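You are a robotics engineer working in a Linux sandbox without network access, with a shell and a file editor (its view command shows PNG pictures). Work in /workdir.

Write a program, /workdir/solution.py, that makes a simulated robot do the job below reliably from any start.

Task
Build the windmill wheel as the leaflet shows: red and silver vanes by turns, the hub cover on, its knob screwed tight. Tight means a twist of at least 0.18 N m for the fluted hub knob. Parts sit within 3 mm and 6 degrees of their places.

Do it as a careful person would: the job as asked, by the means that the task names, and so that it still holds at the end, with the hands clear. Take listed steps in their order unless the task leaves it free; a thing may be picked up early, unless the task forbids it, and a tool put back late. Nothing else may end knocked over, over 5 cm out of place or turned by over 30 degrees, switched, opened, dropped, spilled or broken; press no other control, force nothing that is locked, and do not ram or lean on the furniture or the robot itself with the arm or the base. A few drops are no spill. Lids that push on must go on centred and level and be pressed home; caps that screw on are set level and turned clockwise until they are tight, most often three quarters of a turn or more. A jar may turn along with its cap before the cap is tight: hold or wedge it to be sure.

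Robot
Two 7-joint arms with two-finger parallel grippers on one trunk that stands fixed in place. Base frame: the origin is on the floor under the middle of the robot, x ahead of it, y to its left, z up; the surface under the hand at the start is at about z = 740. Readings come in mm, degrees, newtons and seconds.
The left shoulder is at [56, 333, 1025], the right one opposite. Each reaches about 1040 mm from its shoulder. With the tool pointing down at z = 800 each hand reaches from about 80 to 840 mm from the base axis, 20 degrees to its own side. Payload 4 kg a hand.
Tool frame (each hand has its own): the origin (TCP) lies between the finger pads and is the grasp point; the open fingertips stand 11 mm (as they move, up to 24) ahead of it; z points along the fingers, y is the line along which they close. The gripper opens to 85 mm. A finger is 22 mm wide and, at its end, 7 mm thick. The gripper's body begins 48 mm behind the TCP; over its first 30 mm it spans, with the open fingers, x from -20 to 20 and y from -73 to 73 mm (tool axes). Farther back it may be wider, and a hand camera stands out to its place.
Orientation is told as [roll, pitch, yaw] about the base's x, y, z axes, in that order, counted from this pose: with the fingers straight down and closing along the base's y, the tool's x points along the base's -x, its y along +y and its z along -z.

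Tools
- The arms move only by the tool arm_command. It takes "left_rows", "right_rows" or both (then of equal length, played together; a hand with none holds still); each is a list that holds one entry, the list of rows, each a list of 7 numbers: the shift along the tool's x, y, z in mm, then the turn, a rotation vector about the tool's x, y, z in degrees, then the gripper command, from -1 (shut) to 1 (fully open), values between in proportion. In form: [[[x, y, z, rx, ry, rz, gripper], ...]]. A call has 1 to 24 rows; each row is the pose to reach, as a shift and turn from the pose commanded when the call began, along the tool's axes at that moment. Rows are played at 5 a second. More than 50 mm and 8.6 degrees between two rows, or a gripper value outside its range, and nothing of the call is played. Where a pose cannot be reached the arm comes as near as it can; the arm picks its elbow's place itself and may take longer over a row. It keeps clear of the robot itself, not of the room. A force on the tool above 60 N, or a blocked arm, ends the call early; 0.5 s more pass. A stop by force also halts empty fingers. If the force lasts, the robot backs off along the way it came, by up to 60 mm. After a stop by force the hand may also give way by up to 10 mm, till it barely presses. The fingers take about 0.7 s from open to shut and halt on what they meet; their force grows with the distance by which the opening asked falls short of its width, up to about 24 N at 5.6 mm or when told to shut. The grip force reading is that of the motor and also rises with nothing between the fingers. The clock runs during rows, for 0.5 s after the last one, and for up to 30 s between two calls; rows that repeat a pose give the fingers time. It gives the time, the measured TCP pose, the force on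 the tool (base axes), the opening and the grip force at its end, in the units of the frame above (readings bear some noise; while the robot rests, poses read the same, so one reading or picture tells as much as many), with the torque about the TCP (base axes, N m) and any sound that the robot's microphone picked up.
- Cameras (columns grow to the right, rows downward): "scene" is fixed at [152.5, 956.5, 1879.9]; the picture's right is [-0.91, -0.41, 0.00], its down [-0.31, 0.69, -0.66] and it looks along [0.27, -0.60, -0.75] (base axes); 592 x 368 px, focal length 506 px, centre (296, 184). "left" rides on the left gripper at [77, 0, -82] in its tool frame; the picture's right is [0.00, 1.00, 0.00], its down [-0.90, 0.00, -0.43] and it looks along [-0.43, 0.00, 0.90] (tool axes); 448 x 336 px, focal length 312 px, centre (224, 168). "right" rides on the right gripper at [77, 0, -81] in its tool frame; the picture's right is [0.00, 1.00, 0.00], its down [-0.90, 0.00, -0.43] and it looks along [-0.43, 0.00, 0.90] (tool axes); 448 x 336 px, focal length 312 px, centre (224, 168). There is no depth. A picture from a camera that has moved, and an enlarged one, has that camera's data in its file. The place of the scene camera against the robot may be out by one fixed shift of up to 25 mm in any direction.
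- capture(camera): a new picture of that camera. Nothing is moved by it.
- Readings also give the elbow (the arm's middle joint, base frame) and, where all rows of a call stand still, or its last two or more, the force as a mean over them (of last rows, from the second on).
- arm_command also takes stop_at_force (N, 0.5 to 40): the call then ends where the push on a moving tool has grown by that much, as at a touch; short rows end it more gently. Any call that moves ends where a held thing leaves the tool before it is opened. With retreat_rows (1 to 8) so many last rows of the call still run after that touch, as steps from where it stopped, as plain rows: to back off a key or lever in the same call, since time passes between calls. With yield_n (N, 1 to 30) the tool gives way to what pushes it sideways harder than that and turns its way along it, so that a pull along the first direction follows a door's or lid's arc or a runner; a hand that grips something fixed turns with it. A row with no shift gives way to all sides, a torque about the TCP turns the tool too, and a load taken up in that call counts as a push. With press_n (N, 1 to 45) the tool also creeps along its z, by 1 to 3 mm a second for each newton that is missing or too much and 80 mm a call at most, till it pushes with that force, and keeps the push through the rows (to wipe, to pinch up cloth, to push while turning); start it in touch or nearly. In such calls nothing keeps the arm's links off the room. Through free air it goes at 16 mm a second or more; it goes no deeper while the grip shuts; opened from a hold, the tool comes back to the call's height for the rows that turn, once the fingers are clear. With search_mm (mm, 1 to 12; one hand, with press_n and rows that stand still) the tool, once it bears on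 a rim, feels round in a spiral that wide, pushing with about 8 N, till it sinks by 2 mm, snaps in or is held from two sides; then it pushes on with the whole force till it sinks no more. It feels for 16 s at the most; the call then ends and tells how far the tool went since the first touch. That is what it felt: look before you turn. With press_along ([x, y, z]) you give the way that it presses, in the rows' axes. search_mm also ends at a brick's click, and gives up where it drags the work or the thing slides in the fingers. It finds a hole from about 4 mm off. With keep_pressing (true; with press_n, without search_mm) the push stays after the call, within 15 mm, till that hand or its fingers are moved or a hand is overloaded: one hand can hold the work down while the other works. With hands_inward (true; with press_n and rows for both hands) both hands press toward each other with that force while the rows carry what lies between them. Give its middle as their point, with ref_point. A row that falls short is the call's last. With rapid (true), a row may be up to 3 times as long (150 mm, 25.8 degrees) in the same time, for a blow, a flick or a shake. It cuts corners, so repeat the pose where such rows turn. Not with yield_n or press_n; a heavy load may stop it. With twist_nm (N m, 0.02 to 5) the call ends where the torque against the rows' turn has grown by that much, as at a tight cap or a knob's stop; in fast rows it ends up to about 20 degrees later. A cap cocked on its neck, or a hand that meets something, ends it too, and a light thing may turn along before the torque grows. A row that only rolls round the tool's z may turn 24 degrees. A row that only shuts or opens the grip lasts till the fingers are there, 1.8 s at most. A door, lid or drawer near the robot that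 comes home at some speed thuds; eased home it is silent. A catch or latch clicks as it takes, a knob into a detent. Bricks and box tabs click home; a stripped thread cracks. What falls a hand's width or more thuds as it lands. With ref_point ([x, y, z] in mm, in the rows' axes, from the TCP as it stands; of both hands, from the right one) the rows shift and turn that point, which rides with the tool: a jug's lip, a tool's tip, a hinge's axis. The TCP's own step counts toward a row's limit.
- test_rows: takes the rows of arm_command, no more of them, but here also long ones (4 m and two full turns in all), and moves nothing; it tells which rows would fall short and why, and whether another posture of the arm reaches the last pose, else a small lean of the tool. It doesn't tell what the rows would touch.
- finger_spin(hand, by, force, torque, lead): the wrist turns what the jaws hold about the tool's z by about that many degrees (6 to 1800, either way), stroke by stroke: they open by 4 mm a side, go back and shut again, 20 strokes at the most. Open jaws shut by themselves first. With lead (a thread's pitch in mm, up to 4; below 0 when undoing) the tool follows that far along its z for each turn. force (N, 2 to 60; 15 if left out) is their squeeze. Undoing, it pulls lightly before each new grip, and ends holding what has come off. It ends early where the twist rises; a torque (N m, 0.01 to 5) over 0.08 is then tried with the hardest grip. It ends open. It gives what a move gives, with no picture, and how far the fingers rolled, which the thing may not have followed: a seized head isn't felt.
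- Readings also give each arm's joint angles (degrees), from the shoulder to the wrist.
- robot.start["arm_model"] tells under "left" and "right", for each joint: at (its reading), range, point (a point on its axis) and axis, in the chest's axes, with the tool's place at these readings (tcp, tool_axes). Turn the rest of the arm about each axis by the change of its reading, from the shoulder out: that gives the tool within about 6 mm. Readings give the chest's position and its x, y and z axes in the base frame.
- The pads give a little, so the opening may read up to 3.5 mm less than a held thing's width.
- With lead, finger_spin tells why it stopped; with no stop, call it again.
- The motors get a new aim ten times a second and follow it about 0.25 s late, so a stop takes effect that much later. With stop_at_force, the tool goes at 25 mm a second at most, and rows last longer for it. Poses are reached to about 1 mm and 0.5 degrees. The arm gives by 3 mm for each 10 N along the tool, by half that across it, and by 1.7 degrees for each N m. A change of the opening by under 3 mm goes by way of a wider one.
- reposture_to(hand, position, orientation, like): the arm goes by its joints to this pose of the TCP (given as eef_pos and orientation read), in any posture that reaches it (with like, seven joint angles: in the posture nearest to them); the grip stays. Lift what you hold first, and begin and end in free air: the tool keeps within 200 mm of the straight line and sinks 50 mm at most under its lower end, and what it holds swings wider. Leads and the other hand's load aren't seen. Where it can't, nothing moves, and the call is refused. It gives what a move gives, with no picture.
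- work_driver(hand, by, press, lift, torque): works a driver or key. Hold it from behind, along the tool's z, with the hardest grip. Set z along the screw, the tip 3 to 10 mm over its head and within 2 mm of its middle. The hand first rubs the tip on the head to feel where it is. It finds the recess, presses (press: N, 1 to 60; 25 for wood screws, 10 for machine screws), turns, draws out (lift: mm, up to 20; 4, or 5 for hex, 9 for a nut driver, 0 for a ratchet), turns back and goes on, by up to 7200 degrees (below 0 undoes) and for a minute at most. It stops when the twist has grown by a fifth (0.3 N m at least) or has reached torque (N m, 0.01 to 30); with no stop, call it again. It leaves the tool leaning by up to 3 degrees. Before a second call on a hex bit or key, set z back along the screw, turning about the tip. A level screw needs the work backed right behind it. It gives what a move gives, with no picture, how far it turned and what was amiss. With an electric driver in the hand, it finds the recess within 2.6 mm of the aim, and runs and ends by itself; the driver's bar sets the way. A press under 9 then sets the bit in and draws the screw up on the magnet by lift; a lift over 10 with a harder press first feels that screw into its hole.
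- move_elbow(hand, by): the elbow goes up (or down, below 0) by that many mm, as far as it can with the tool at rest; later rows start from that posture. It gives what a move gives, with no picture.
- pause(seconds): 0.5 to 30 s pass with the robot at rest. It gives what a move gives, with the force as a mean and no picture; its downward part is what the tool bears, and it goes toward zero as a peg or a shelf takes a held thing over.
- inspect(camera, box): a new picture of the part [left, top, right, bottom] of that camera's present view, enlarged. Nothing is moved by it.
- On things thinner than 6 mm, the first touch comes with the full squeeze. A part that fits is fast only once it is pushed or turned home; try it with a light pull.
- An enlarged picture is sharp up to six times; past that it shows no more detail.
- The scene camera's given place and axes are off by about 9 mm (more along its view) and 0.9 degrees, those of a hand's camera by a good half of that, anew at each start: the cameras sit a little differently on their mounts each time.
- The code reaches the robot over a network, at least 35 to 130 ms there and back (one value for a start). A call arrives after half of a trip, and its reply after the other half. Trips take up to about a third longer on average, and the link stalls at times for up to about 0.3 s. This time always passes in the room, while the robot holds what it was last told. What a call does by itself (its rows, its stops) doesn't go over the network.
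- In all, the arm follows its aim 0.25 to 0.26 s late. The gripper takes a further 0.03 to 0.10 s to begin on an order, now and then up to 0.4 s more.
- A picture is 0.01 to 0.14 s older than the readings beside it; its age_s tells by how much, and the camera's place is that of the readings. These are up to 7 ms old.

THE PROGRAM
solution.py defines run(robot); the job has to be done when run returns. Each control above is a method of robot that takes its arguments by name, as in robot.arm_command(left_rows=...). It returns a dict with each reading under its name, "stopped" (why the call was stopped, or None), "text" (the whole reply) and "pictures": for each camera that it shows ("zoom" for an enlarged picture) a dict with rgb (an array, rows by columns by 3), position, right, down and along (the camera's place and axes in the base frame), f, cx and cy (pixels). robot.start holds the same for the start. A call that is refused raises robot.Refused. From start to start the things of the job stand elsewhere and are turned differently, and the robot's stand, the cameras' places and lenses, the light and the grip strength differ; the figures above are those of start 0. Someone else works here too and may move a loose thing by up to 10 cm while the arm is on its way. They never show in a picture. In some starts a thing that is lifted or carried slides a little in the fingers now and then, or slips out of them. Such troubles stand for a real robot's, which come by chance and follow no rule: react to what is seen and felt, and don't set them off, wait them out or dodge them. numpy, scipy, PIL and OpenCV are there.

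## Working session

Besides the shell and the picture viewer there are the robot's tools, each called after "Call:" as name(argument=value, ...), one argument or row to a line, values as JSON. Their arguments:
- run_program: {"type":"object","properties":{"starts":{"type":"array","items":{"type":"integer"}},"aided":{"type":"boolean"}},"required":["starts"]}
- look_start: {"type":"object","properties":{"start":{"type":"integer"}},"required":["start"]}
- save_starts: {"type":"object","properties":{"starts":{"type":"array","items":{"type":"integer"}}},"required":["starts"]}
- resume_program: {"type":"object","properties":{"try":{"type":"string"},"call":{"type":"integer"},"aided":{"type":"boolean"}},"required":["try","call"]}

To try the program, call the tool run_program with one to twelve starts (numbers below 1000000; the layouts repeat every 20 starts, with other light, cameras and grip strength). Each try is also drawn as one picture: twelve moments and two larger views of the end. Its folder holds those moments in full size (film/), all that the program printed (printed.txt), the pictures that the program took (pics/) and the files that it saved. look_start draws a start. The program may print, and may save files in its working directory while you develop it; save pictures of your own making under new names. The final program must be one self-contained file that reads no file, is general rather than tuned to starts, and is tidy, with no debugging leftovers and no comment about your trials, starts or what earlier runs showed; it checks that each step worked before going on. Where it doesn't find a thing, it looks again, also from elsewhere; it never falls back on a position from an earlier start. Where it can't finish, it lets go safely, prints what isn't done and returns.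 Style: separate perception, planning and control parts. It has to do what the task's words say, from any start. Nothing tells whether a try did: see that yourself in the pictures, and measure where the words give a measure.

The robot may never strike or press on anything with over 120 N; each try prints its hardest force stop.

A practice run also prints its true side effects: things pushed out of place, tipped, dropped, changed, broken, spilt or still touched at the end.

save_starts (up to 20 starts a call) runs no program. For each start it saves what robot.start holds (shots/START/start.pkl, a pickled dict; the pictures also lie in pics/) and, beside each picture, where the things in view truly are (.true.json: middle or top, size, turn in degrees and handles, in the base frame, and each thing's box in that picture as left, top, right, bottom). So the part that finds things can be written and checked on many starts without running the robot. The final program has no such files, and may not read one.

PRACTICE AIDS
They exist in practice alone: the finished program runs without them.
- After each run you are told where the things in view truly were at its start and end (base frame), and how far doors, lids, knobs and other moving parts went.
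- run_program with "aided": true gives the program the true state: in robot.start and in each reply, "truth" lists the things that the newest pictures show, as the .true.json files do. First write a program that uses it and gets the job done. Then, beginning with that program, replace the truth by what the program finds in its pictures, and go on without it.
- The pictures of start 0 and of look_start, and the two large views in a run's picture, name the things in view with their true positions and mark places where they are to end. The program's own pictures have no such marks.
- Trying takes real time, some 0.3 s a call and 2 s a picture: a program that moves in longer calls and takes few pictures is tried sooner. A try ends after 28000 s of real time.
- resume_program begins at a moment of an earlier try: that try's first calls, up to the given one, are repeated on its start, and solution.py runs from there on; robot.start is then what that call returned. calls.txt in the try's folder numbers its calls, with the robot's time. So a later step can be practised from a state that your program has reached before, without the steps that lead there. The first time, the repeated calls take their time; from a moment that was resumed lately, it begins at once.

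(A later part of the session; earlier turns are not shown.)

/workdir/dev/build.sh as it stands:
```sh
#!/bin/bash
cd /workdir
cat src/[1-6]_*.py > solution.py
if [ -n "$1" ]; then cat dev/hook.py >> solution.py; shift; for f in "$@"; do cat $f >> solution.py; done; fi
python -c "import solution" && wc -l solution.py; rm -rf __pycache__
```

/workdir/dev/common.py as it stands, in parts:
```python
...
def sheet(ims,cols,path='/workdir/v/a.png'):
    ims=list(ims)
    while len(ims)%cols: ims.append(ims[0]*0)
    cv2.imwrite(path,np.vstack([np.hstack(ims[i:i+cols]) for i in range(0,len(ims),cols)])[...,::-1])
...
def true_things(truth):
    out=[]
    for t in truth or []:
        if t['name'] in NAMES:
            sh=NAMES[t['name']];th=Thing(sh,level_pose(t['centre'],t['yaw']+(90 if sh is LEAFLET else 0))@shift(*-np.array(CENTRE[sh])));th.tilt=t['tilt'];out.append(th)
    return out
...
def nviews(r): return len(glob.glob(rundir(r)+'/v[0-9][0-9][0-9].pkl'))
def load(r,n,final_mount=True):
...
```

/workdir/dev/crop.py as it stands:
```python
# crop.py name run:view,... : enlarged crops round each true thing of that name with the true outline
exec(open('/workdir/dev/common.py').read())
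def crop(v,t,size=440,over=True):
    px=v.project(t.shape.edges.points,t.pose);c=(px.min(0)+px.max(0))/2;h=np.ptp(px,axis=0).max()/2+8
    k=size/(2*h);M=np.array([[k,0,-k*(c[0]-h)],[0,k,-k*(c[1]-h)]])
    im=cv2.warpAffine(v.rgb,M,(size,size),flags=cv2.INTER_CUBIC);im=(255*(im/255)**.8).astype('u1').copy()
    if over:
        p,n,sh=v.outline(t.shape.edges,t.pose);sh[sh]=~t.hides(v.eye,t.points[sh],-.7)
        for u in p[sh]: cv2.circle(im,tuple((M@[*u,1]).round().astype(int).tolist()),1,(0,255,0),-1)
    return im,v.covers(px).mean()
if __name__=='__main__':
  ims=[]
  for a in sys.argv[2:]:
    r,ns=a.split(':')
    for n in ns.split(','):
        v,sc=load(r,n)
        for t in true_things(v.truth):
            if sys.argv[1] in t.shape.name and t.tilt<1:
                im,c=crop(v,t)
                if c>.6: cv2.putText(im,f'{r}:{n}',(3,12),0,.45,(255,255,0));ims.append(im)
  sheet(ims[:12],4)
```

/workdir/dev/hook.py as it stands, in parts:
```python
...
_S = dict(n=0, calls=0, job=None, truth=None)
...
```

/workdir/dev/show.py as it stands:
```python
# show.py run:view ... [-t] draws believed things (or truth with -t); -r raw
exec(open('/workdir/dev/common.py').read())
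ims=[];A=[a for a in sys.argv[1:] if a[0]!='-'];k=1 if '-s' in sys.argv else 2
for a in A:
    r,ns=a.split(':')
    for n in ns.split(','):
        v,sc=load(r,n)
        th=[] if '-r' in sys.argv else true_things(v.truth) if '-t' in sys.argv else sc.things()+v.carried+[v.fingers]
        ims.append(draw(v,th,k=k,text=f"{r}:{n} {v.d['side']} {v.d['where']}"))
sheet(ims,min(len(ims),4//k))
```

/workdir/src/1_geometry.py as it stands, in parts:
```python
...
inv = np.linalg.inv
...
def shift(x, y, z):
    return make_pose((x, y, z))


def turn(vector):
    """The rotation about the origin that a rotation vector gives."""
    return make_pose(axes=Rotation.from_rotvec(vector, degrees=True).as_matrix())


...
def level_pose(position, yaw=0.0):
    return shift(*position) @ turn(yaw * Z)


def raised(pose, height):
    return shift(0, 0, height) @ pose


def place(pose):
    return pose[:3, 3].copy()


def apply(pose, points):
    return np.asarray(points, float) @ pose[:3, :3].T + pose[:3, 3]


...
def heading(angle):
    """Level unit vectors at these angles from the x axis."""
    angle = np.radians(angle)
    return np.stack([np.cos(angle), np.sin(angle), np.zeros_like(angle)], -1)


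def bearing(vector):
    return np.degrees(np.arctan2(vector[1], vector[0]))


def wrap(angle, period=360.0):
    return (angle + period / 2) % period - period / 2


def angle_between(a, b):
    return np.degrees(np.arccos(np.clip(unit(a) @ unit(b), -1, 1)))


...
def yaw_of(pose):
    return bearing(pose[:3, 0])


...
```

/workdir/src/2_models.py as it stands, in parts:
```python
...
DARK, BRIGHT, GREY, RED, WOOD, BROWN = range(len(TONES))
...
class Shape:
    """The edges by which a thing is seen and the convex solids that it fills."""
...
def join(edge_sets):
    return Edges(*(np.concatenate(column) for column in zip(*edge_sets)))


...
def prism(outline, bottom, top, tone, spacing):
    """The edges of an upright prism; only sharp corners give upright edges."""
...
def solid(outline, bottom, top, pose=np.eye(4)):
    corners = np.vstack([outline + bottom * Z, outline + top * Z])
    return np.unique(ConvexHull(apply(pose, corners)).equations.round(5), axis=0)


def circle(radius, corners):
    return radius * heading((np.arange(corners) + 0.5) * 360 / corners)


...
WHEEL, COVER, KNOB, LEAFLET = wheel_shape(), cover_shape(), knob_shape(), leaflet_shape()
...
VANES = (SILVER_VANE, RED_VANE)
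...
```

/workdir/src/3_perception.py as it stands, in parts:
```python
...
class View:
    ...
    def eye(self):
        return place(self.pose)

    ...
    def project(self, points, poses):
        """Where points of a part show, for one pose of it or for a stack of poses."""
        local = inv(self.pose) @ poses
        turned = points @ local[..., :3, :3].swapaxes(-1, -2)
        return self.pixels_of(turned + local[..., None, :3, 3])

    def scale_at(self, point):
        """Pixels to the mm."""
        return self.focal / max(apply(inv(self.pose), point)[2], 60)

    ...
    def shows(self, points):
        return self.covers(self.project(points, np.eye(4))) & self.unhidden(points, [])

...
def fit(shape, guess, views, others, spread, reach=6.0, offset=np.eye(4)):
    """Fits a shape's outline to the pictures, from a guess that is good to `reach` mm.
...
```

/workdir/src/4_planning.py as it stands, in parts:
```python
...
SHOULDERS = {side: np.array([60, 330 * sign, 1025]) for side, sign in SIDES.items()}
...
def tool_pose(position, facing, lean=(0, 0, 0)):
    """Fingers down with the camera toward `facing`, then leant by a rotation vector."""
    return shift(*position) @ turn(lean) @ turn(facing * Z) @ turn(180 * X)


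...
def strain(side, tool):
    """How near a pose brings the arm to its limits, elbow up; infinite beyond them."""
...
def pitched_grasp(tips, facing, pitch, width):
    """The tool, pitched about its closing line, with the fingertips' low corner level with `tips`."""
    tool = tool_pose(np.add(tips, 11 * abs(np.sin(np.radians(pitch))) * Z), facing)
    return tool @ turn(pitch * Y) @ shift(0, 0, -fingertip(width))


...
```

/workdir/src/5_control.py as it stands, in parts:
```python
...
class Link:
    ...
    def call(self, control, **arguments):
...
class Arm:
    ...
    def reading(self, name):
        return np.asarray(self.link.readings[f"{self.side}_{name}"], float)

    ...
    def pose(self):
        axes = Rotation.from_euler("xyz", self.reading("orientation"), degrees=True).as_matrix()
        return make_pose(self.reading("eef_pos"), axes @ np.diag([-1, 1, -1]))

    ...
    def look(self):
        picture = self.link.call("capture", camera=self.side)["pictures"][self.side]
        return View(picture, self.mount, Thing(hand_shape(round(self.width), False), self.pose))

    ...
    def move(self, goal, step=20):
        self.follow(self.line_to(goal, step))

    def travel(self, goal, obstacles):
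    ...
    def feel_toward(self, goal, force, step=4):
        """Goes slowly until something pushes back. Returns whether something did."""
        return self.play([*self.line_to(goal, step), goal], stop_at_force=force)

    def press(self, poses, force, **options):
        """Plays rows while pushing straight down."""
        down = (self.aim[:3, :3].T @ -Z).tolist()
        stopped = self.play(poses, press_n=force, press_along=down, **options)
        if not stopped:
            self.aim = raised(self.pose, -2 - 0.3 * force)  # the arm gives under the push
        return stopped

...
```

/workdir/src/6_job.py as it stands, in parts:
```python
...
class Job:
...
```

```bash
cd /workdir && python dev/show.py 11.0:45,46,47,48 -r && python - <<'E'
exec(open('/workdir/dev/common.py').read())
for s in range(20):
    th={}
    for c in ['scene','left','right']:
        for t in json.load(open(f'/workdir/shots/{s}/pics/000_{c}.true.json'))['things']: th[(t['name'],tuple(t['centre']))]=t
    trays=[t for t in th.values() if 'tray' in t['name'] and 'windmill' in t['name']]
    o=[]
    for t in true_things(th.values()):
        if t.shape in (COVER,KNOB,*VANES):
            best=None
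            for tr in trays:
                P=level_pose(tr['centre'],tr['yaw']);loc=apply(inv(P),t.points)
                over=(np.abs(loc[:,:2])-np.array(tr['size'][:2])/2).max()
                if best is None or over<best[0]: best=(over,tr['name'][9:13])
            if t.shape in (COVER,KNOB) or best[0]>-5: o.append(f"{t.shape.name[:6]} {best[1]} over {best[0]:.0f} z{t.pose[2,3]:.0f} t{t.tilt}")
    print(s,[tr['size'] for tr in trays] if s==0 else '',' | '.join(o))
E
```

```text
0 [[270.0, 310.0, 14.0]] silver part over 699 z743 t7 | red va part over 458 z744 t0 | silver part over 542 z744 t0 | red va part over 20 z745 t5 | silver part over 636 z744 t6 | red va part over 542 z744 t0 | silver part over 42 z744 t6 | hub co part over 58 z745 t0 | knob part over 375 z742 t16
1  silver vane over 33 z744 t6 | red va vane over 61 z740 t0 | red va part over 106 z740 t0 | silver vane over 39 z744 t7 | silver part over 1 z744 t0 | hub co part over -18 z744 t0 | knob vane over -10 z744 t0
2  silver vane over 80 z742 t4 | silver vane over 50 z744 t6 | silver part over 83 z742 t4 | hub co part over -25 z744 t0 | knob vane over -3 z744 t0
3  silver vane over 50 z744 t6 | red va vane over 39 z744 t6 | silver vane over -3 z744 t0 | silver part over 63 z744 t6 | hub co part over -17 z744 t0 | knob vane over -4 z744 t0
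4  silver vane over 40 z744 t10 | red va part over 7 z744 t0 | hub co part over -12 z744 t0 | knob vane over -27 z744 t0
5  silver vane over 124 z740 t0 | silver part over 50 z744 t6 | hub co part over -18 z744 t0 | knob vane over -8 z744 t0
6  red va part over 38 z744 t9 | hub co part over -17 z744 t0 | knob vane over 71 z740 t0
7  silver vane over 66 z744 t9 | silver part over 46 z744 t6 | hub co part over -9 z744 t0 | knob vane over 62 z740 t0
8  silver vane over 48 z744 t6 | red va vane over 30 z744 t4 | silver vane over 52 z742 t11 | silver part over 31 z744 t6 | hub co part over -32 z744 t0 | knob vane over 32 z740 t0
9  silver vane over 27 z744 t1 | silver vane over 37 z744 t6 | hub co part over -11 z744 t0 | knob vane over -49 z744 t0
10  silver vane over 34 z744 t7 | silver vane over 55 z744 t6 | silver part over 34 z744 t7 | hub co part over -42 z744 t0 | knob vane over -28 z744 t0
11  silver vane over 51 z744 t9 | silver vane over 54 z743 t8 | silver part over 56 z744 t6 | hub co part over -25 z744 t0 | knob vane over 91 z740 t0
12  silver vane over 98 z740 t0 | red va part over 58 z740 t0 | hub co part over -34 z744 t0 | knob vane over -45 z744 t0
13  silver vane over 82 z742 t4 | silver vane over 8 z744 t0 | red va vane over 491 z744 t0 | silver vane over 85 z742 t4 | silver vane over 748 z743 t5 | red va vane over 592 z744 t0 | hub co vane over 623 z744 t0 | knob vane over -16 z744 t0
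14  silver vane over 77 z742 t4 | silver vane over 12 z744 t0 | silver part over 84 z742 t4 | hub co part over -25 z744 t0 | knob vane over -32 z744 t0
15  silver vane over 14 z745 t3 | red va part over 35 z744 t7 | silver vane over 122 z740 t0 | silver part over 43 z744 t6 | hub co part over -10 z744 t0 | knob vane over -10 z744 t0
16  hub co part over -21 z744 t0 | knob vane over 124 z740 t0
17  red va vane over 51 z742 t11 | hub co part over -16 z744 t0 | knob vane over 64 z740 t0
18  red va part over 79 z743 t6 | silver part over 27 z744 t1 | hub co part over -19 z744 t0 | knob vane over -15 z744 t0
19  red va part over 41 z744 t9 | silver vane over 80 z742 t4 | silver part over 32 z744 t7 | hub co part over -35 z744 t0 | knob vane over -42 z744 t0
```

View /workdir/v/a.png

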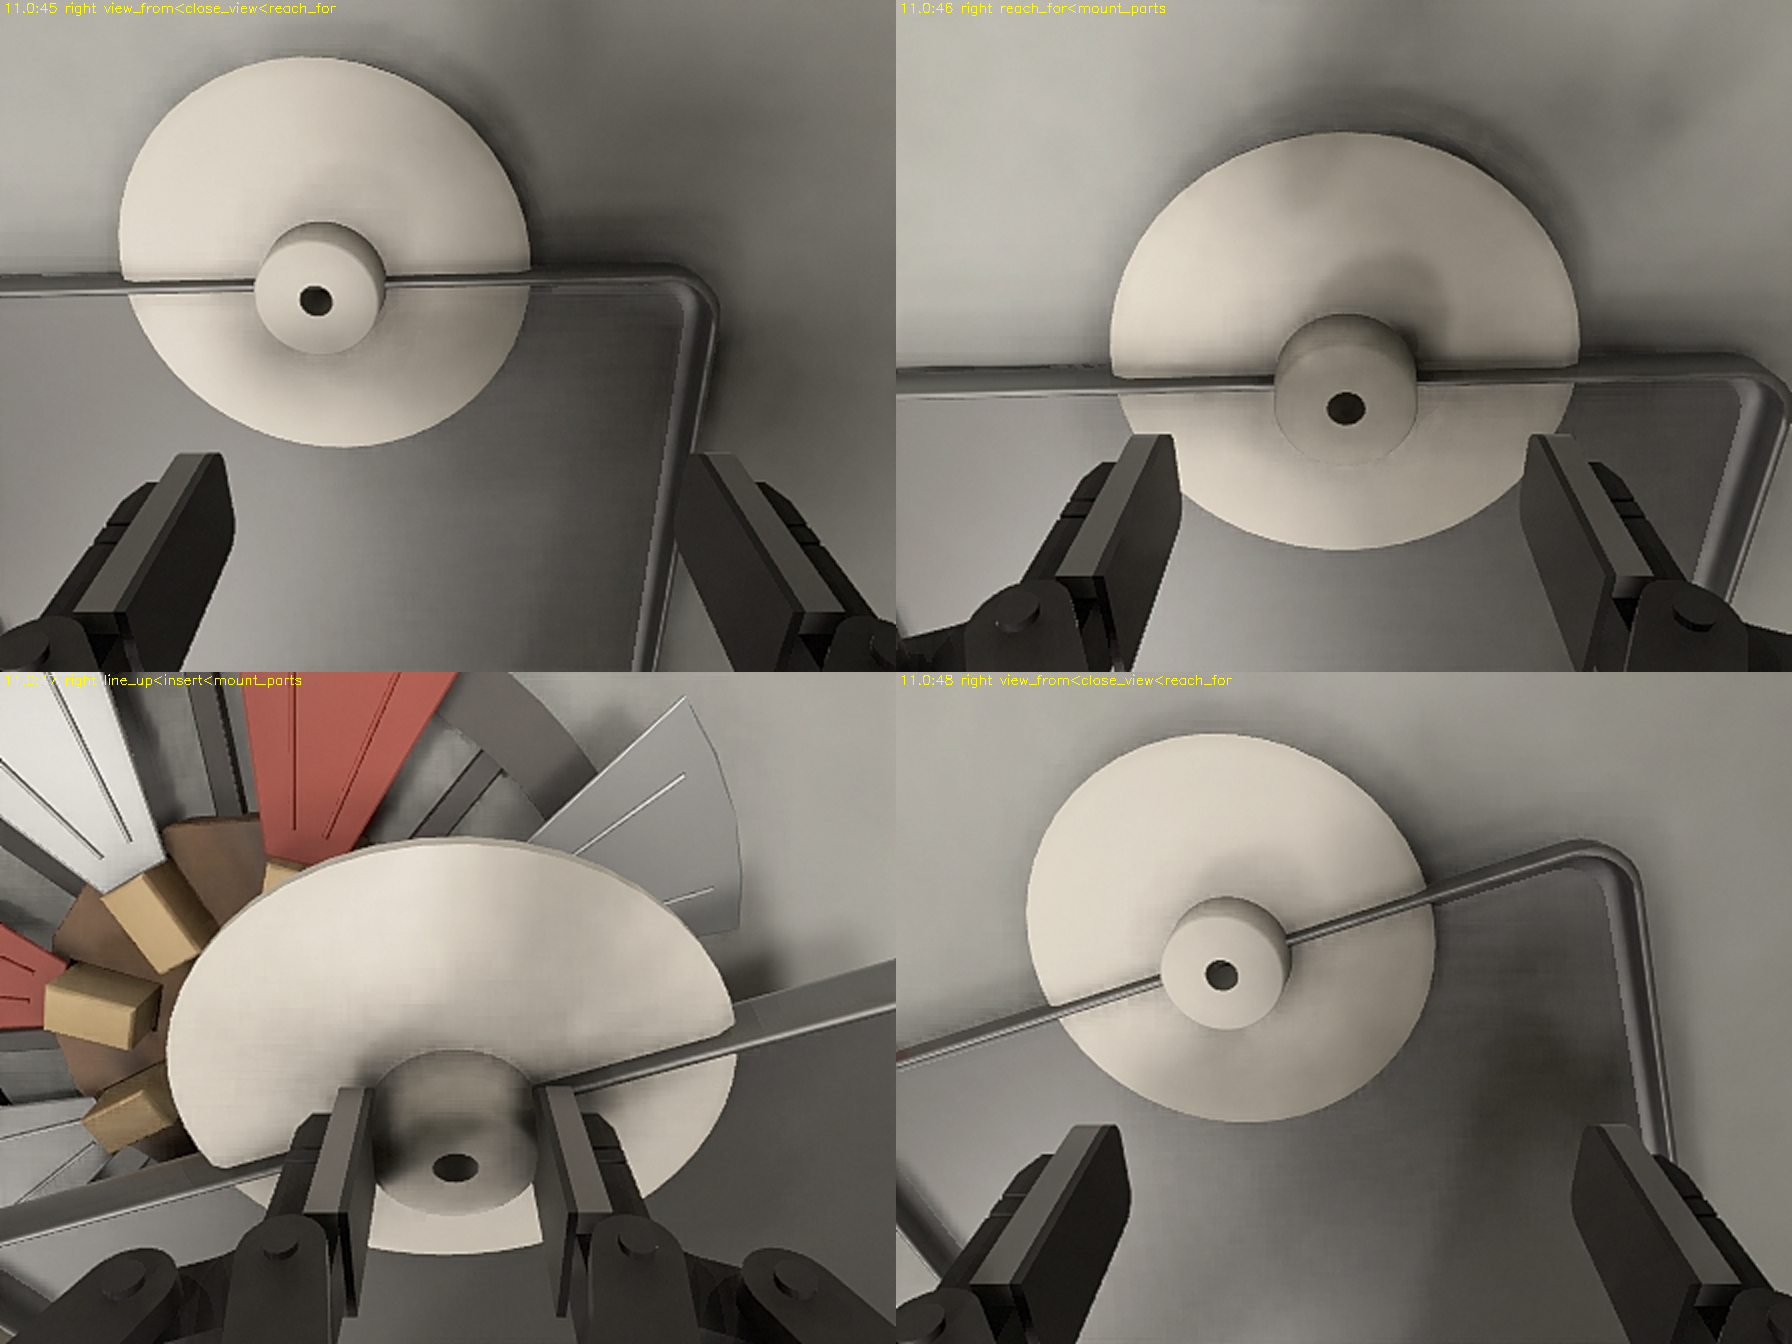

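```bash
cd /workdir
grep -h -B3 -A1 "rise<take" runs/011_start2/printed.txt runs/011_start12/printed.txt | grep -E "w3[0-9]" | sed -E 's/ +/ /g; s/ sw[0-9]+ q\[[^]]*\]//' | cut -c1-150 | tail -8
cat > dev/x_pull.py <<'E'

def run(robot):
    job = Job(robot); R, Lf = job.arms['right'], job.arms['left']; link = R.link
    R.opening = 0
    def feel(tag, s=1.0):
        r = link.call('pause', seconds=s)
        print('   ', tag, place(R.pose), R.width, 'F', R.reading('contact_force'), 'T', R.reading('torque'), '| L', place(Lf.pose), Lf.reading('contact_force'))
    def truth():
        R.look(); print([(t['name'][9:], t['centre'], t['yaw'], t['tilt']) for t in _S['truth'] if 'cover' in t['name'] or 'parts' in t['name']])
    base = R.pose
    feel('grip')
    for h in (5, 10, 20, 30):
        R.move(raised(base, h), 5)
        for _ in range(4): feel(f'up{h}')
        truth()
    R.move(base, 5)
    spot = np.array([660, -327, 744.]); face = bearing(spot - SHOULDERS['left'])
    for lean in (35, 40, 45, 50, 55):
        tool = pitched_grasp(spot, face, lean, 0); print(lean, strain('left', tool), tool[:3, 2])
        if strain('left', raised(tool, 60)) < 1: break
    Lf.opening = 0
    Lf.travel(raised(tool, 100) @ shift(0, 0, -70), [])
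    Lf.move(raised(tool, 30))
    Lf.feel_toward(raised(tool, -8), 4)
    Lf.press([Lf.aim] * 6, 25, keep_pressing=True)
    feel('held'); truth()
    for h in (3, 6, 9, 12, 15, 20, 25, 35):
        R.move(raised(base, h), 2)
        feel(f'pull{h}'); truth()
E
dev/build.sh dev dev/x_pull.py; sed -n '188,193p' runs/011_start0/calls.txt | cut -c1-150
```

```text
[169] 337s r move<take<mount_parts n2 [ 573.7 -383.3 805.1] f-7 l1 w30.7 F[ 0. -0.4 -0.3]
[170] 340s r feel_toward<take<mount_parts n8 [ 570.5 -383.1 782.4] f-7 l1 w30.7 F[0.8 0.5 0.5]
[189] 372s r set_opening<take<mount_parts n1 [ 738.6 -440.6 778.3] f-21 l12 w34.2 F[ 0. -0.2 -0.2]
[190] 374s r move<rise<take n7 [ 739.7 -441.4 846.1] f-21 l12 w34.2 F[ 0.2 -0.5 -0.6]
[191] 377s r travel<send<line_up n10 [709.7 -84.1 847.2] f20 l12 w34.2 F[-0.2 0.1 -0.5]
[208] 403s l set_opening<take<mount_parts n1 [752.8 139.9 779.7] f-43 l25 w32.0 F[ 0.7 -0.5 0.1]
[209] 405s l move<rise<take n7 [751.3 140. 848.6] f-43 l25 w32.0 F[ 0. 0.1 -0.1]
[210] 407s l travel<send<line_up n7 [709.6 -85.5 848.3] f-25 l24 w32.0 F[-1.3 -0.2 -1. ]
1715 solution.py
188 364.2 s arm_command
189 366.2 s arm_command
190 368.0 s arm_command
191 370.1 s arm_command
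192 372.9 s arm_command
193 373.0 s capture
```

Call:
resume_program(
  try="011_start0",
  call=190,
  aided=true,
)

```text
start 0: the program crashed; ended at 427 s after 42 calls; force stops 0; side effects: mill tray r is still touched; picture: runs/012_start0/film.png
truly, at the start (base frame, mm): windmill wheel frame middle [579.0, 12.0, 771.0], turned -84.0 degrees; silver windmill vane middle [562.0, 466.0, 755.0], turned 120.0 degrees; red windmill vane middle [517.0, 251.0, 756.0], turned 0.0 degrees; silver windmill vane middle [517.0, 335.0, 756.0], turned 0.0 degrees; red windmill vane middle [581.0, -204.0, 757.0], turned 156.0 degrees; silver windmill vane middle [742.0, 431.0, 756.0], turned -178.0 degrees; red windmill vane middle [664.0, 335.0, 756.0], turned 0.0 degrees; silver windmill vane middle [493.0, -433.0, 756.0], turned 61.0 degrees; red windmill vane middle [501.0, -309.0, 756.0], turned 0.0 degrees; windmill hub cover middle [733.0, -327.0, 755.0], turned 90.0 degrees; fluted hub knob middle [645.0, 187.0, 754.0], turned -113.0 degrees; windmill parts tray middle [580.0, -308.0, 747.0], turned -90.0 degrees
truly, at the end (base frame, mm): windmill wheel frame middle [581.0, 15.0, 771.0], turned -84.0 degrees; silver windmill vane middle [670.0, 24.0, 760.0], turned 6.0 degrees; red windmill vane middle [651.0, -42.0, 760.0], turned -39.0 degrees; silver windmill vane middle [590.0, -74.0, 760.0], turned -84.0 degrees; red windmill vane middle [512.0, 71.0, 760.0], turned 141.0 degrees; silver windmill vane middle [492.0, 6.0, 760.0], turned -174.0 degrees; red windmill vane middle [524.0, -55.0, 760.0], turned -129.0 degrees; silver windmill vane middle [572.0, 104.0, 760.0], turned 96.0 degrees; red windmill vane middle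 [638.0, 84.0, 760.0], turned 50.0 degrees; windmill hub cover middle [737.0, -331.0, 755.0], turned 91.0 degrees; fluted hub knob middle [645.0, 187.0, 754.0], turned -113.0 degrees; windmill parts tray middle [583.0, -315.0, 747.0], turned -89.0 degrees; windmill leaflet middle [951.0, -17.0, 873.0], turned -92.0 degrees
 the tool changed by as much as was asked; the commanded pose now lies on the row's line, as far along as t
[30] 414s l press n6 [ 652.  -319.3  769.4] f-48 l36 w0.0 F[-8.9  8.7 23.5] sw2 q[48 74  1 38 -1 32  0]
    held [ 735.1 -329.9  777.5] 33.7 F [ 4.1 -2.4 -3.2] T [-0.01 -0.1  -0.18] | L [ 652.  -319.3  769.4] [-8.5  9.5 24.5]
[32] view 4 right truth
[('hub cover', [735.0, -330.0, 755.0], 91.0, 0), ('parts tray', [581.0, -314.0, 747.0], -89.0, 0)]
[33] 417s r move n3 [ 735.1 -330.1  777.5] f-8 l1 w33.7 F[ 6.3 -1.7 -7.2] sw8 q[  4  65  10  47 -10  68  -3]
    pull3 [ 735.1 -330.1  777.5] 33.7 F [ 6.9 -1.4 -6.4] T [-0.02 -0.14 -0.12] | L [ 652.1 -319.5  769.4] [-9.5  8.9 22.6]
[35] view 5 right truth
[('hub cover', [735.0, -330.0, 755.0], 91.0, 0), ('parts tray', [581.0, -314.0, 747.0], -89.0, 0)]
[36] 421s r move n5 [ 732.5 -329.9  780.9] f-8 l0 w33.7 F[ 6.4 -3.  -9.2] sw7 q[  4  64  10  48 -10  68  -3]
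    pull6 [ 732.5 -329.8  780.9] 33.7 F [ 6.3 -2.2 -9.7] T [-0.06 -0.15 -0.13] | L [ 652.2 -319.6  769.4] [-9.1  7.9 23.3]
[38] view 6 right truth
[('hub cover', [735.0, -330.0, 755.0], 91.0, 0), ('parts tray', [581.0, -314.0, 747.0], -89.0, 0)]
[39] 424s r move n4 [ 732.1 -329.8  782.1] f-8 l0 w33.7 F[  5.5  -4.3 -13.3] sw7 q[  4  65  10  47 -10  70  -3]
    pull9 [ 732.1 -329.8  782.1] 33.7 F [  5.3  -4.3 -13.6] T [-0.06 -0.08 -0.09] | L [ 652.3 -319.8  769.4] [-9.1  7.6 23.5]
[41] view 7 right truth
[('hub cover', [735.0, -330.0, 755.0], 91.0, 0), ('parts tray', [582.0, -314.0, 747.0], -89.0, 0)]
[42] 427s r move n5 [ 735.1 -320.7  800.6] f-7 l1 w0.0 F[ 0.4 -0.5 -1.8] sw7 q[  4  63  10  47 -10  70  -3] stopped in row 5 (right hand): the held thing left the tool; the commanded pose is now the measured one
Traceback (most recent call last):
  File "solution.py", line 1714, in run
    R.move(raised(base, h), 2)
    ~~~~~~^^^^^^^^^^^^^^^^^^^^
  File "solution.py", line 1222, in move
    self.follow(self.line_to(goal, step))
    ~~~~~~~~~~~^^^^^^^^^^^^^^^^^^^^^^^^^^
  File "solution.py", line 1215, in follow
    raise Setback(f"the {self.side} arm was stopped: {self.link.readings['stopped']}")
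<run_path>.Setback: the right arm was stopped: stopped in row 5 (right hand): the held thing left the tool; the commanded pose is now the measured one
```

```bash
cd /workdir && head -62 runs/012_start0/printed.txt | sed -E 's/ +/ /g; s/ sw[0-9]+ q\[[^]]*\]//' | cut -c1-150 | grep -v view
```

```text
 grip [ 733.5 -328.2 777.3] 33.7 F [ 0.9 -1.3 1.9] T [-0.1 0. -0.06] | L [400.1 520. 958.9] [-0.2 0.2 0.3]
[2] 371s r move n2 [ 732.9 -327.6 780.6] f-8 l0 w33.7 F[ 0.4 0. -2.2]
 up5 [ 733.2 -327.9 780.8] 33.7 F [ 0.4 0.1 -2.4] T [ 0.01 -0.02 -0.03] | L [400.2 520. 958.9] [-0.1 -0.4 -0.1]
 up5 [ 733.2 -327.9 780.8] 33.7 F [ 1. 0. -2.] T [ 0.04 0.03 -0.08] | L [400.2 520. 958.9] [ 1.1 -0.9 0.7]
 up5 [ 733.2 -327.9 780.8] 33.7 F [ 1.1 -0.2 -1.3] T [ 0. 0. -0.14] | L [400.2 520. 958.9] [ 0. -0.4 0.4]
 up5 [ 733.2 -327.9 780.8] 33.7 F [-0.1 0. -1.6] T [-0.03 0.01 -0.02] | L [400.2 520. 958.9] [-1.3 -0.2 0.7]
[('hub cover', [733.0, -328.0, 758.0], 90.0, 1), ('parts tray', [580.0, -309.0, 749.0], -90.0, 1)]
[8] 378s r move n3 [ 733.1 -327.8 786.6] f-8 l0 w33.7 F[-0.5 0.4 -2.2]
 up10 [ 733.2 -327.8 786.6] 33.7 F [-0.9 0.3 -1.8] T [-0.05 -0.02 -0.12] | L [400.2 520. 958.9] [-0.1 0.6 0.6]
 up10 [ 733.1 -327.8 786.6] 33.7 F [-0.1 -0.3 -2.5] T [ 0.07 -0.01 -0.11] | L [400.2 520. 958.9] [ 0.3 -0.5 -0.4]
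 up10 [ 733.1 -327.8 786.6] 33.7 F [-0.2 0. -1.9] T [0.07 0.03 0.01] | L [400.2 520. 958.9] [-0.1 0.4 -0.2]
 up10 [ 733.1 -327.8 786.6] 33.7 F [ 0.2 0.7 -1.2] T [ 0.03 0. -0.01] | L [400.2 520. 958.9] [-1. -0.3 -0.5]
[('hub cover', [733.0, -328.0, 764.0], 90.0, 2), ('parts tray', [580.0, -309.0, 752.0], -90.0, 2)]
[14] 386s r move n4 [ 733.7 -328.6 797.5] f-8 l0 w33.7 F[ 0.1 -0.4 -2.9]
 up20 [ 733.5 -328.5 797.2] 33.7 F [ 0.2 0.1 -2.6] T [0.1 0.01 0.02] | L [400.2 520. 958.9] [ 0. -0.1 0.4]
 up20 [ 733.5 -328.5 797.2] 33.7 F [-0.1 0.3 -1.6] T [ 0.06 -0.02 -0.05] | L [400.2 520. 958.9] [-0.3 -0.9 0.2]
 up20 [ 733.6 -328.5 797.3] 33.7 F [-0.5 -0.4 -1.4] T [ 0.04 0.02 -0.04] | L [400.2 520. 958.9] [ 0.3 -0.2 -0.8]
 up20 [ 733.6 -328.5 797.3] 33.7 F [-0.2 -0.2 -2. ] T [-0.04 0.03 -0.13] | L [400.2 520. 958.9] [ 0.2 0.3 -0.1]
[('hub cover', [733.0, -328.0, 775.0], 90.0, 4), ('parts tray', [581.0, -310.0, 757.0], -90.0, 4)]
[20] 394s r move n3 [ 733.8 -328.1 806.9] f-8 l0 w33.7 F[ 0.1 0.4 -1.1]
 up30 [ 733.7 -328. 807. ] 33.7 F [-0.2 0.3 -2. ] T [ 0.01 -0.02 -0.05] | L [400.2 520. 958.9] [-0.1 -0.4 1. ]
 up30 [ 733.8 -328. 807.1] 33.7 F [-0.6 -0.9 -1.9] T [ 0.01 -0.02 -0.09] | L [400.2 520. 958.9] [0.8 0.4 0. ]
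 up30 [ 733.8 -328.1 807.1] 33.7 F [ 0.4 0.5 -1.3] T [ 0.08 -0.03 -0.06] | L [400.2 520. 958.9] [-0.3 -0.8 -0.5]
 up30 [ 733.8 -328.1 807.1] 33.7 F [-0.5 0.1 -1.7] T [-0.03 -0.02 -0.07] | L [400.2 520. 958.9] [ 0.4 -1.2 0.2]
[('hub cover', [734.0, -328.0, 785.0], 91.0, 5), ('parts tray', [582.0, -311.0, 762.0], -89.0, 5)]
[26] 403s r move n7 [ 733.9 -328.2 777.4] f-8 l0 w33.7 F[ 0.1 -0.1 -0.1]
35 0.17302348623032912 [ 0.39 -0.42 -0.82]
[27] 408s l travel n22 [ 624.2 -287.9 925.5] f-48 l35 w0.0 F[-0.4 -0.4 -0.6]
[28] 410s l move n8 [ 650.6 -317.3 798.1] f-48 l35 w0.0 F[-0.1 -0.1 0.5]
[29] 413s l feel_toward n11 [ 650.8 -317.9 769.7] f-48 l35 w0.0 F[-0.1 -0.1 0.4] stopped in row 10 (left hand): the force on the tool changed by as mu
[30] 414s l press n6 [ 652. -319.3 769.4] f-48 l36 w0.0 F[-8.9 8.7 23.5]
 held [ 735.1 -329.9 777.5] 33.7 F [ 4.1 -2.4 -3.2] T [-0.01 -0.1 -0.18] | L [ 652. -319.3 769.4] [-8.5 9.5 24.5]
[('hub cover', [735.0, -330.0, 755.0], 91.0, 0), ('parts tray', [581.0, -314.0, 747.0], -89.0, 0)]
[33] 417s r move n3 [ 735.1 -330.1 777.5] f-8 l1 w33.7 F[ 6.3 -1.7 -7.2]
 pull3 [ 735.1 -330.1 777.5] 33.7 F [ 6.9 -1.4 -6.4] T [-0.02 -0.14 -0.12] | L [ 652.1 -319.5 769.4] [-9.5 8.9 22.6]
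[('hub cover', [735.0, -330.0, 755.0], 91.0, 0), ('parts tray', [581.0, -314.0, 747.0], -89.0, 0)]
[36] 421s r move n5 [ 732.5 -329.9 780.9] f-8 l0 w33.7 F[ 6.4 -3. -9.2]
 pull6 [ 732.5 -329.8 780.9] 33.7 F [ 6.3 -2.2 -9.7] T [-0.06 -0.15 -0.13] | L [ 652.2 -319.6 769.4] [-9.1 7.9 23.3]
[('hub cover', [735.0, -330.0, 755.0], 91.0, 0), ('parts tray', [581.0, -314.0, 747.0], -89.0, 0)]
[39] 424s r move n4 [ 732.1 -329.8 782.1] f-8 l0 w33.7 F[ 5.5 -4.3 -13.3]
 pull9 [ 732.1 -329.8 782.1] 33.7 F [ 5.3 -4.3 -13.6] T [-0.06 -0.08 -0.09] | L [ 652.3 -319.8 769.4] [-9.1 7.6 23.5]
[('hub cover', [735.0, -330.0, 755.0], 91.0, 0), ('parts tray', [582.0, -314.0, 747.0], -89.0, 0)]
[42] 427s r move n5 [ 735.1 -320.7 800.6] f-7 l1 w0.0 F[ 0.4 -0.5 -1.8] stopped in row 5 (right hand): the held thing left the tool; the commanded pos
Traceback (most recent call last):
 File "solution.py", line 1714, in run
 R.move(raised(base, h), 2)
 ~~~~~~^^^^^^^^^^^^^^^^^^^^
 File "solution.py", line 1222, in move
 self.follow(self.line_to(goal, step))
 ~~~~~~~~~~~^^^^^^^^^^^^^^^^^^^^^^^^^^
```

```bash
cd /workdir
cat > dev/x_knob.py <<'E'

def run(robot):
    job = Job(robot); A = job.arms['left']; link = A.link
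    A.opening = 85
    t = [t for t in robot.capture(camera='left')['truth'] if 'knob' in t['name']][0]; print(t)
    c = np.array(t['centre'], float); face = bearing(c - SHOULDERS['left'])
    for k, lean in enumerate((25, 0, 60, 80)):
        tool = tool_pose(c, face) @ turn(lean * Y) @ shift(-15, 0, -60 - (lean > 50) * 150)
        A.travel(tool, []); A.look()
        v = A.look(); u = v.project(c[None], np.eye(4))[0]; h = 28 * v.scale_at(c)
        p = robot.inspect(camera='left', box=[int(u[0]-h), int(u[1]-h), int(u[0]+h), int(u[1]+h)])['pictures']['zoom']
        cv2.imwrite(f'z{k}.png', cv2.resize(np.asarray(p['rgb'], np.uint8), (480, 480))[..., ::-1])
E
grep -n "Setback" runs/011_start2/printed.txt | head -3; grep -B6 -m1 "knob does not" runs/011_start2/printed.txt | cut -c1-140; ls runs/00[2-7]*/ | head -60
```

```text
349:Setback: the knob does not lie as it was seen before
356:Setback: the knob does not lie as it was seen before
363:Setback: the knob does not lie as it was seen before
      FIT <genexpr> 0.94/86 hub cover [597.2  28.8 772.3] yaw 3.9 tilt 0.2 ERR [ 0.2 -0.1  0.3] dyaw 0.0 true tilt 0
      FIT <genexpr> 0.95/86 hub cover [597.2  28.8 772.4] yaw 3.8 tilt 0.3 ERR [ 0.2 -0.1  0.4] dyaw 0.0 true tilt 0
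[232] 422s r travel<park<send n16 [ 399.3 -521.   958.4] f0 l0 w84.8 F[-0.5  0.8  0.5] sw0 q[-27  16   4 104  -1  59  31]
[233] 425s l travel<send<view_from n12 [674.9 195.7 843. ] f2 l5 w85.4 F[-0.6 -0.4  0.6] sw12 q[  6  58 -12  52   7  74 -18]
[234] view 65 left view_from<close_view<reach_for
      FIT track_part 0.58/67 knob [687.8 229.2 746. ] yaw -0.9 tilt 10.7 ERR [ 0.1 -0.7  1.8] dyaw 0.0 true tilt 0
Setback: the knob does not lie as it was seen before
runs/002_start4/:
calls.txt
cover.pkl
cover.png
film
film.png
knob.pkl
knob.png
leaf.pkl
leaf.png
leaf0.pkl
leaf0.png
leaf1.pkl
leaf1.png
leaf2.pkl
leaf2.png
leaf3.pkl
leaf3.png
leaf4.pkl
leaf4.png
pics
printed.txt
solution.py
vane.pkl
vane.png
vane2.pkl
vane2.png
wheel.pkl
wheel.png
wheel2.pkl
wheel2.png
wheelz.pkl
wheelz.png
z_leaf.pkl
z_leaf.png

runs/003_start8/:
c0.pkl
c0.png
c1.pkl
c1.png
c2.pkl
c2.png
calls.txt
film
film.png
g0.pkl
g0.png
g1.pkl
g1.png
g2.pkl
g2.png
g3.pkl
g3.png
g4.pkl
g4.png
g5.pkl
g5.png
k0.pkl
k0.png
```

```bash
cd /workdir && cat > dev/knobviews.py <<'E'
exec(open('/workdir/dev/crop.py').read().split("if __name__")[0])
out=[]
for r in ['6.4','7.4','8.4','9.2','10.0','10.2','10.12','11.0','11.2','11.12']:
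    for n in range(nviews(r)):
        try: v,sc=load(r,n)
        except Exception as e: continue
        for t in true_things(v.truth):
            if t.shape is KNOB and t.tilt<1 and v.shows(t.points).mean()>.9 and v.scale_at(t.middle)>1.2:
                out.append((r,n,round(v.scale_at(t.middle),2),round(angle_between(v.eye-t.middle,Z)),place(t.pose)))
for o in out: print(o)
pickle.dump(out,open('v/knobviews.pkl','wb'))
ims=[];seen=set()
for r,n,s,a,p in sorted(out,key=lambda o:-o[3]):
    key=(round(s,1),a//3,r.split('.')[1])
    if key in seen: continue
    seen.add(key)
    v,sc=load(r,n);t=[t for t in true_things(v.truth) if t.shape is KNOB][0]
    v.rgb=(255*(v.rgb/255.)**.6).astype('u1')
    im,c=crop(v,t,330);cv2.putText(im,f'{r}:{n} {a}',(3,12),0,.45,(255,255,0));ims.append(im)
sheet(ims[:15],5)
E
python dev/knobviews.py | wc -l
```

```text
26
```

View /workdir/v/a.png

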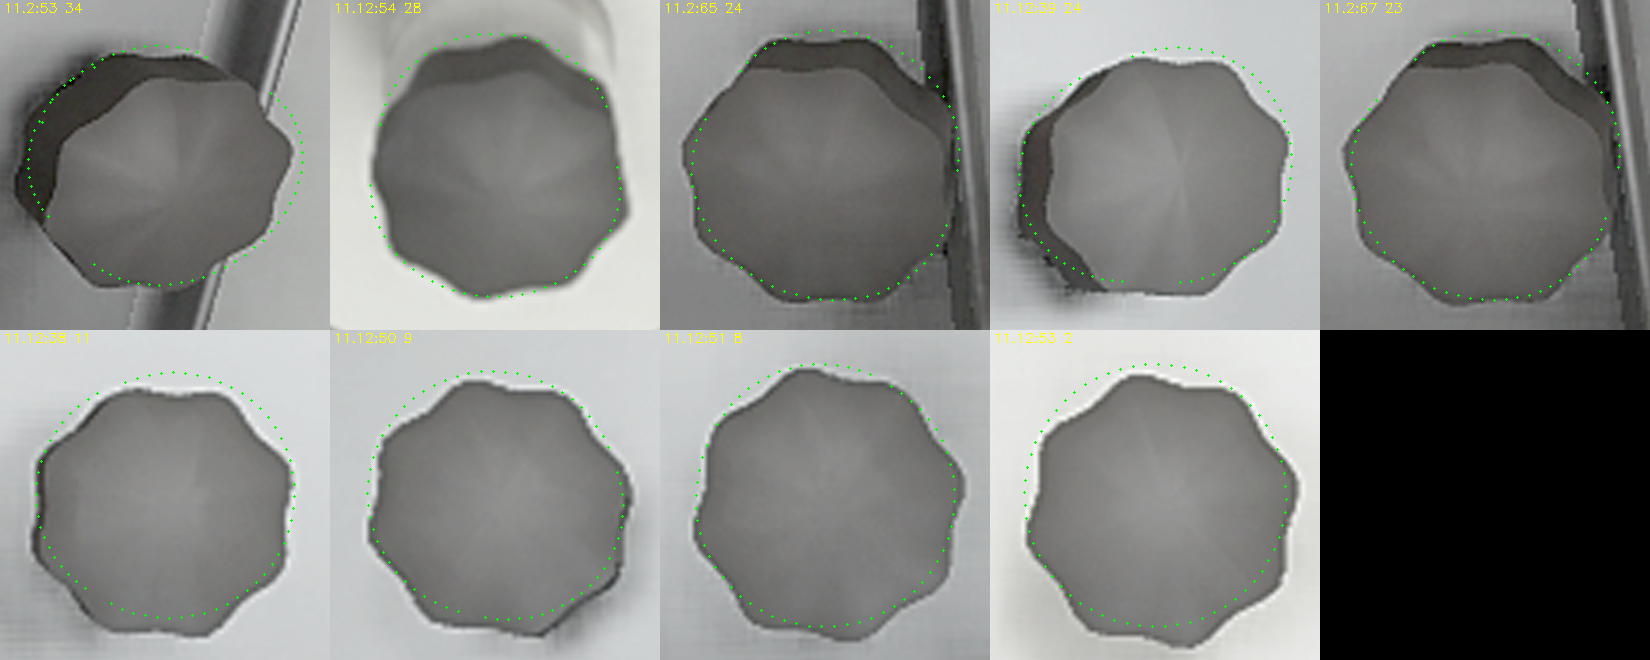

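```bash
cd /workdir && cat > dev/knobfit.py <<'E'
exec(open('/workdir/dev/common.py').read())
def ks(r,amp,z0,z1):
    a=np.arange(48)*7.5;head=(r+amp*np.cos(np.radians(8*a)))[:,None]*heading(a)
    return Shape('knob',prism(head,z0,z1,DARK,2),[solid(circle(r-.5,16),z0,z1)],KNOB.spots,45)
V=[]
for r,n in [('11.2',53),('11.12',54),('11.2',65),('11.12',39),('11.2',67),('11.12',38),('11.12',50),('11.12',51)]:
    v,sc=load(r,n);V.append((v,[t for t in true_things(v.truth) if t.shape is KNOB][0]))
def score(p,show=False):
    sh=ks(*p);S=[max((fit(sh,t.pose@turn(y*Z),[v],[],(5,5,.1,.05,.05,20),2) for y in (0,22.5)),key=lambda s:s.support) for v,t in V]
    if show: print([(round(s.support,2),(place(s.pose)-place(t.pose))[:2].round(1),round(wrap(yaw_of(s.pose)-yaw_of(t.pose),45))) for s,(v,t) in zip(S,V)])
    return np.mean([s.support for s in S])
p=[15.5,.5,12,23]
for it in range(2):
  for i,vals in enumerate([(15.2,15.4,15.6,15.8),(.3,.45,.6),(10,11,12,13,14,15)]):
    sc=[score(p[:i]+[x]+p[i+1:]) for x in vals];p[i]=vals[int(np.argmax(sc))];print(i,np.round(sc,3),p)
score(p,True)
E
python dev/knobfit.py
```

```text
0 [0.49 0.61 0.74 0.83] [15.8, 0.5, 12, 23]
1 [0.77 0.82 0.85] [15.8, 0.6, 12, 23]
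2 [0.85 0.86 0.85 0.81 0.77 0.73] [15.8, 0.6, 11, 23]
0 [0.54 0.66 0.8  0.86] [15.8, 0.6, 11, 23]
1 [0.78 0.84 0.86] [15.8, 0.6, 11, 23]
2 [0.85 0.86 0.85 0.81 0.77 0.73] [15.8, 0.6, 11, 23]
[(np.float64(0.72), array([-1.1,  1.5]), -1), (np.float64(0.97), array([ 0.7, -0.5]), 0), (np.float64(0.74), array([-0.8,  0.8]), 0), (np.float64(0.87), array([-1.5,  0.5]), 0), (np.float64(0.78), array([-0.9,  0.6]), -1), (np.float64(0.96), array([-2.2,  0.7]), 0), (np.float64(0.94), array([-1.6,  0.8]), 0), (np.float64(0.95), array([-1.3,  0.6]), 0)]
```

```bash
cd /workdir && sed -i 's/^p=\[15.5.*/p=[15.9,.65,11,23]/; s/range(2):/range(1):/; s/\[(15.2,15.4,15.6,15.8),(.3,.45,.6),(10,11,12,13,14,15)\]/[(15.8,15.9,16,16.1,16.2),(.6,.7,.8),(10,11,12,13)]/' dev/knobfit.py && python dev/knobfit.py
```

```text
0 [0.87 0.88 0.86 0.82 0.76] [15.9, 0.65, 11, 23]
1 [0.87 0.88 0.88] [15.9, 0.7, 11, 23]
2 [0.85 0.88 0.88 0.85] [15.9, 0.7, 11, 23]
[(np.float64(0.74), array([-1.2,  1.5]), 0), (np.float64(0.95), array([ 0.7, -0.5]), 0), (np.float64(0.76), array([-0.8,  0.8]), 0), (np.float64(0.89), array([-1.5,  0.5]), 0), (np.float64(0.79), array([-0.9,  0.6]), -1), (np.float64(0.97), array([-2.2,  0.7]), 0), (np.float64(0.96), array([-1.7,  0.8]), 0), (np.float64(0.98), array([-1.3,  0.6]), 0)]
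```

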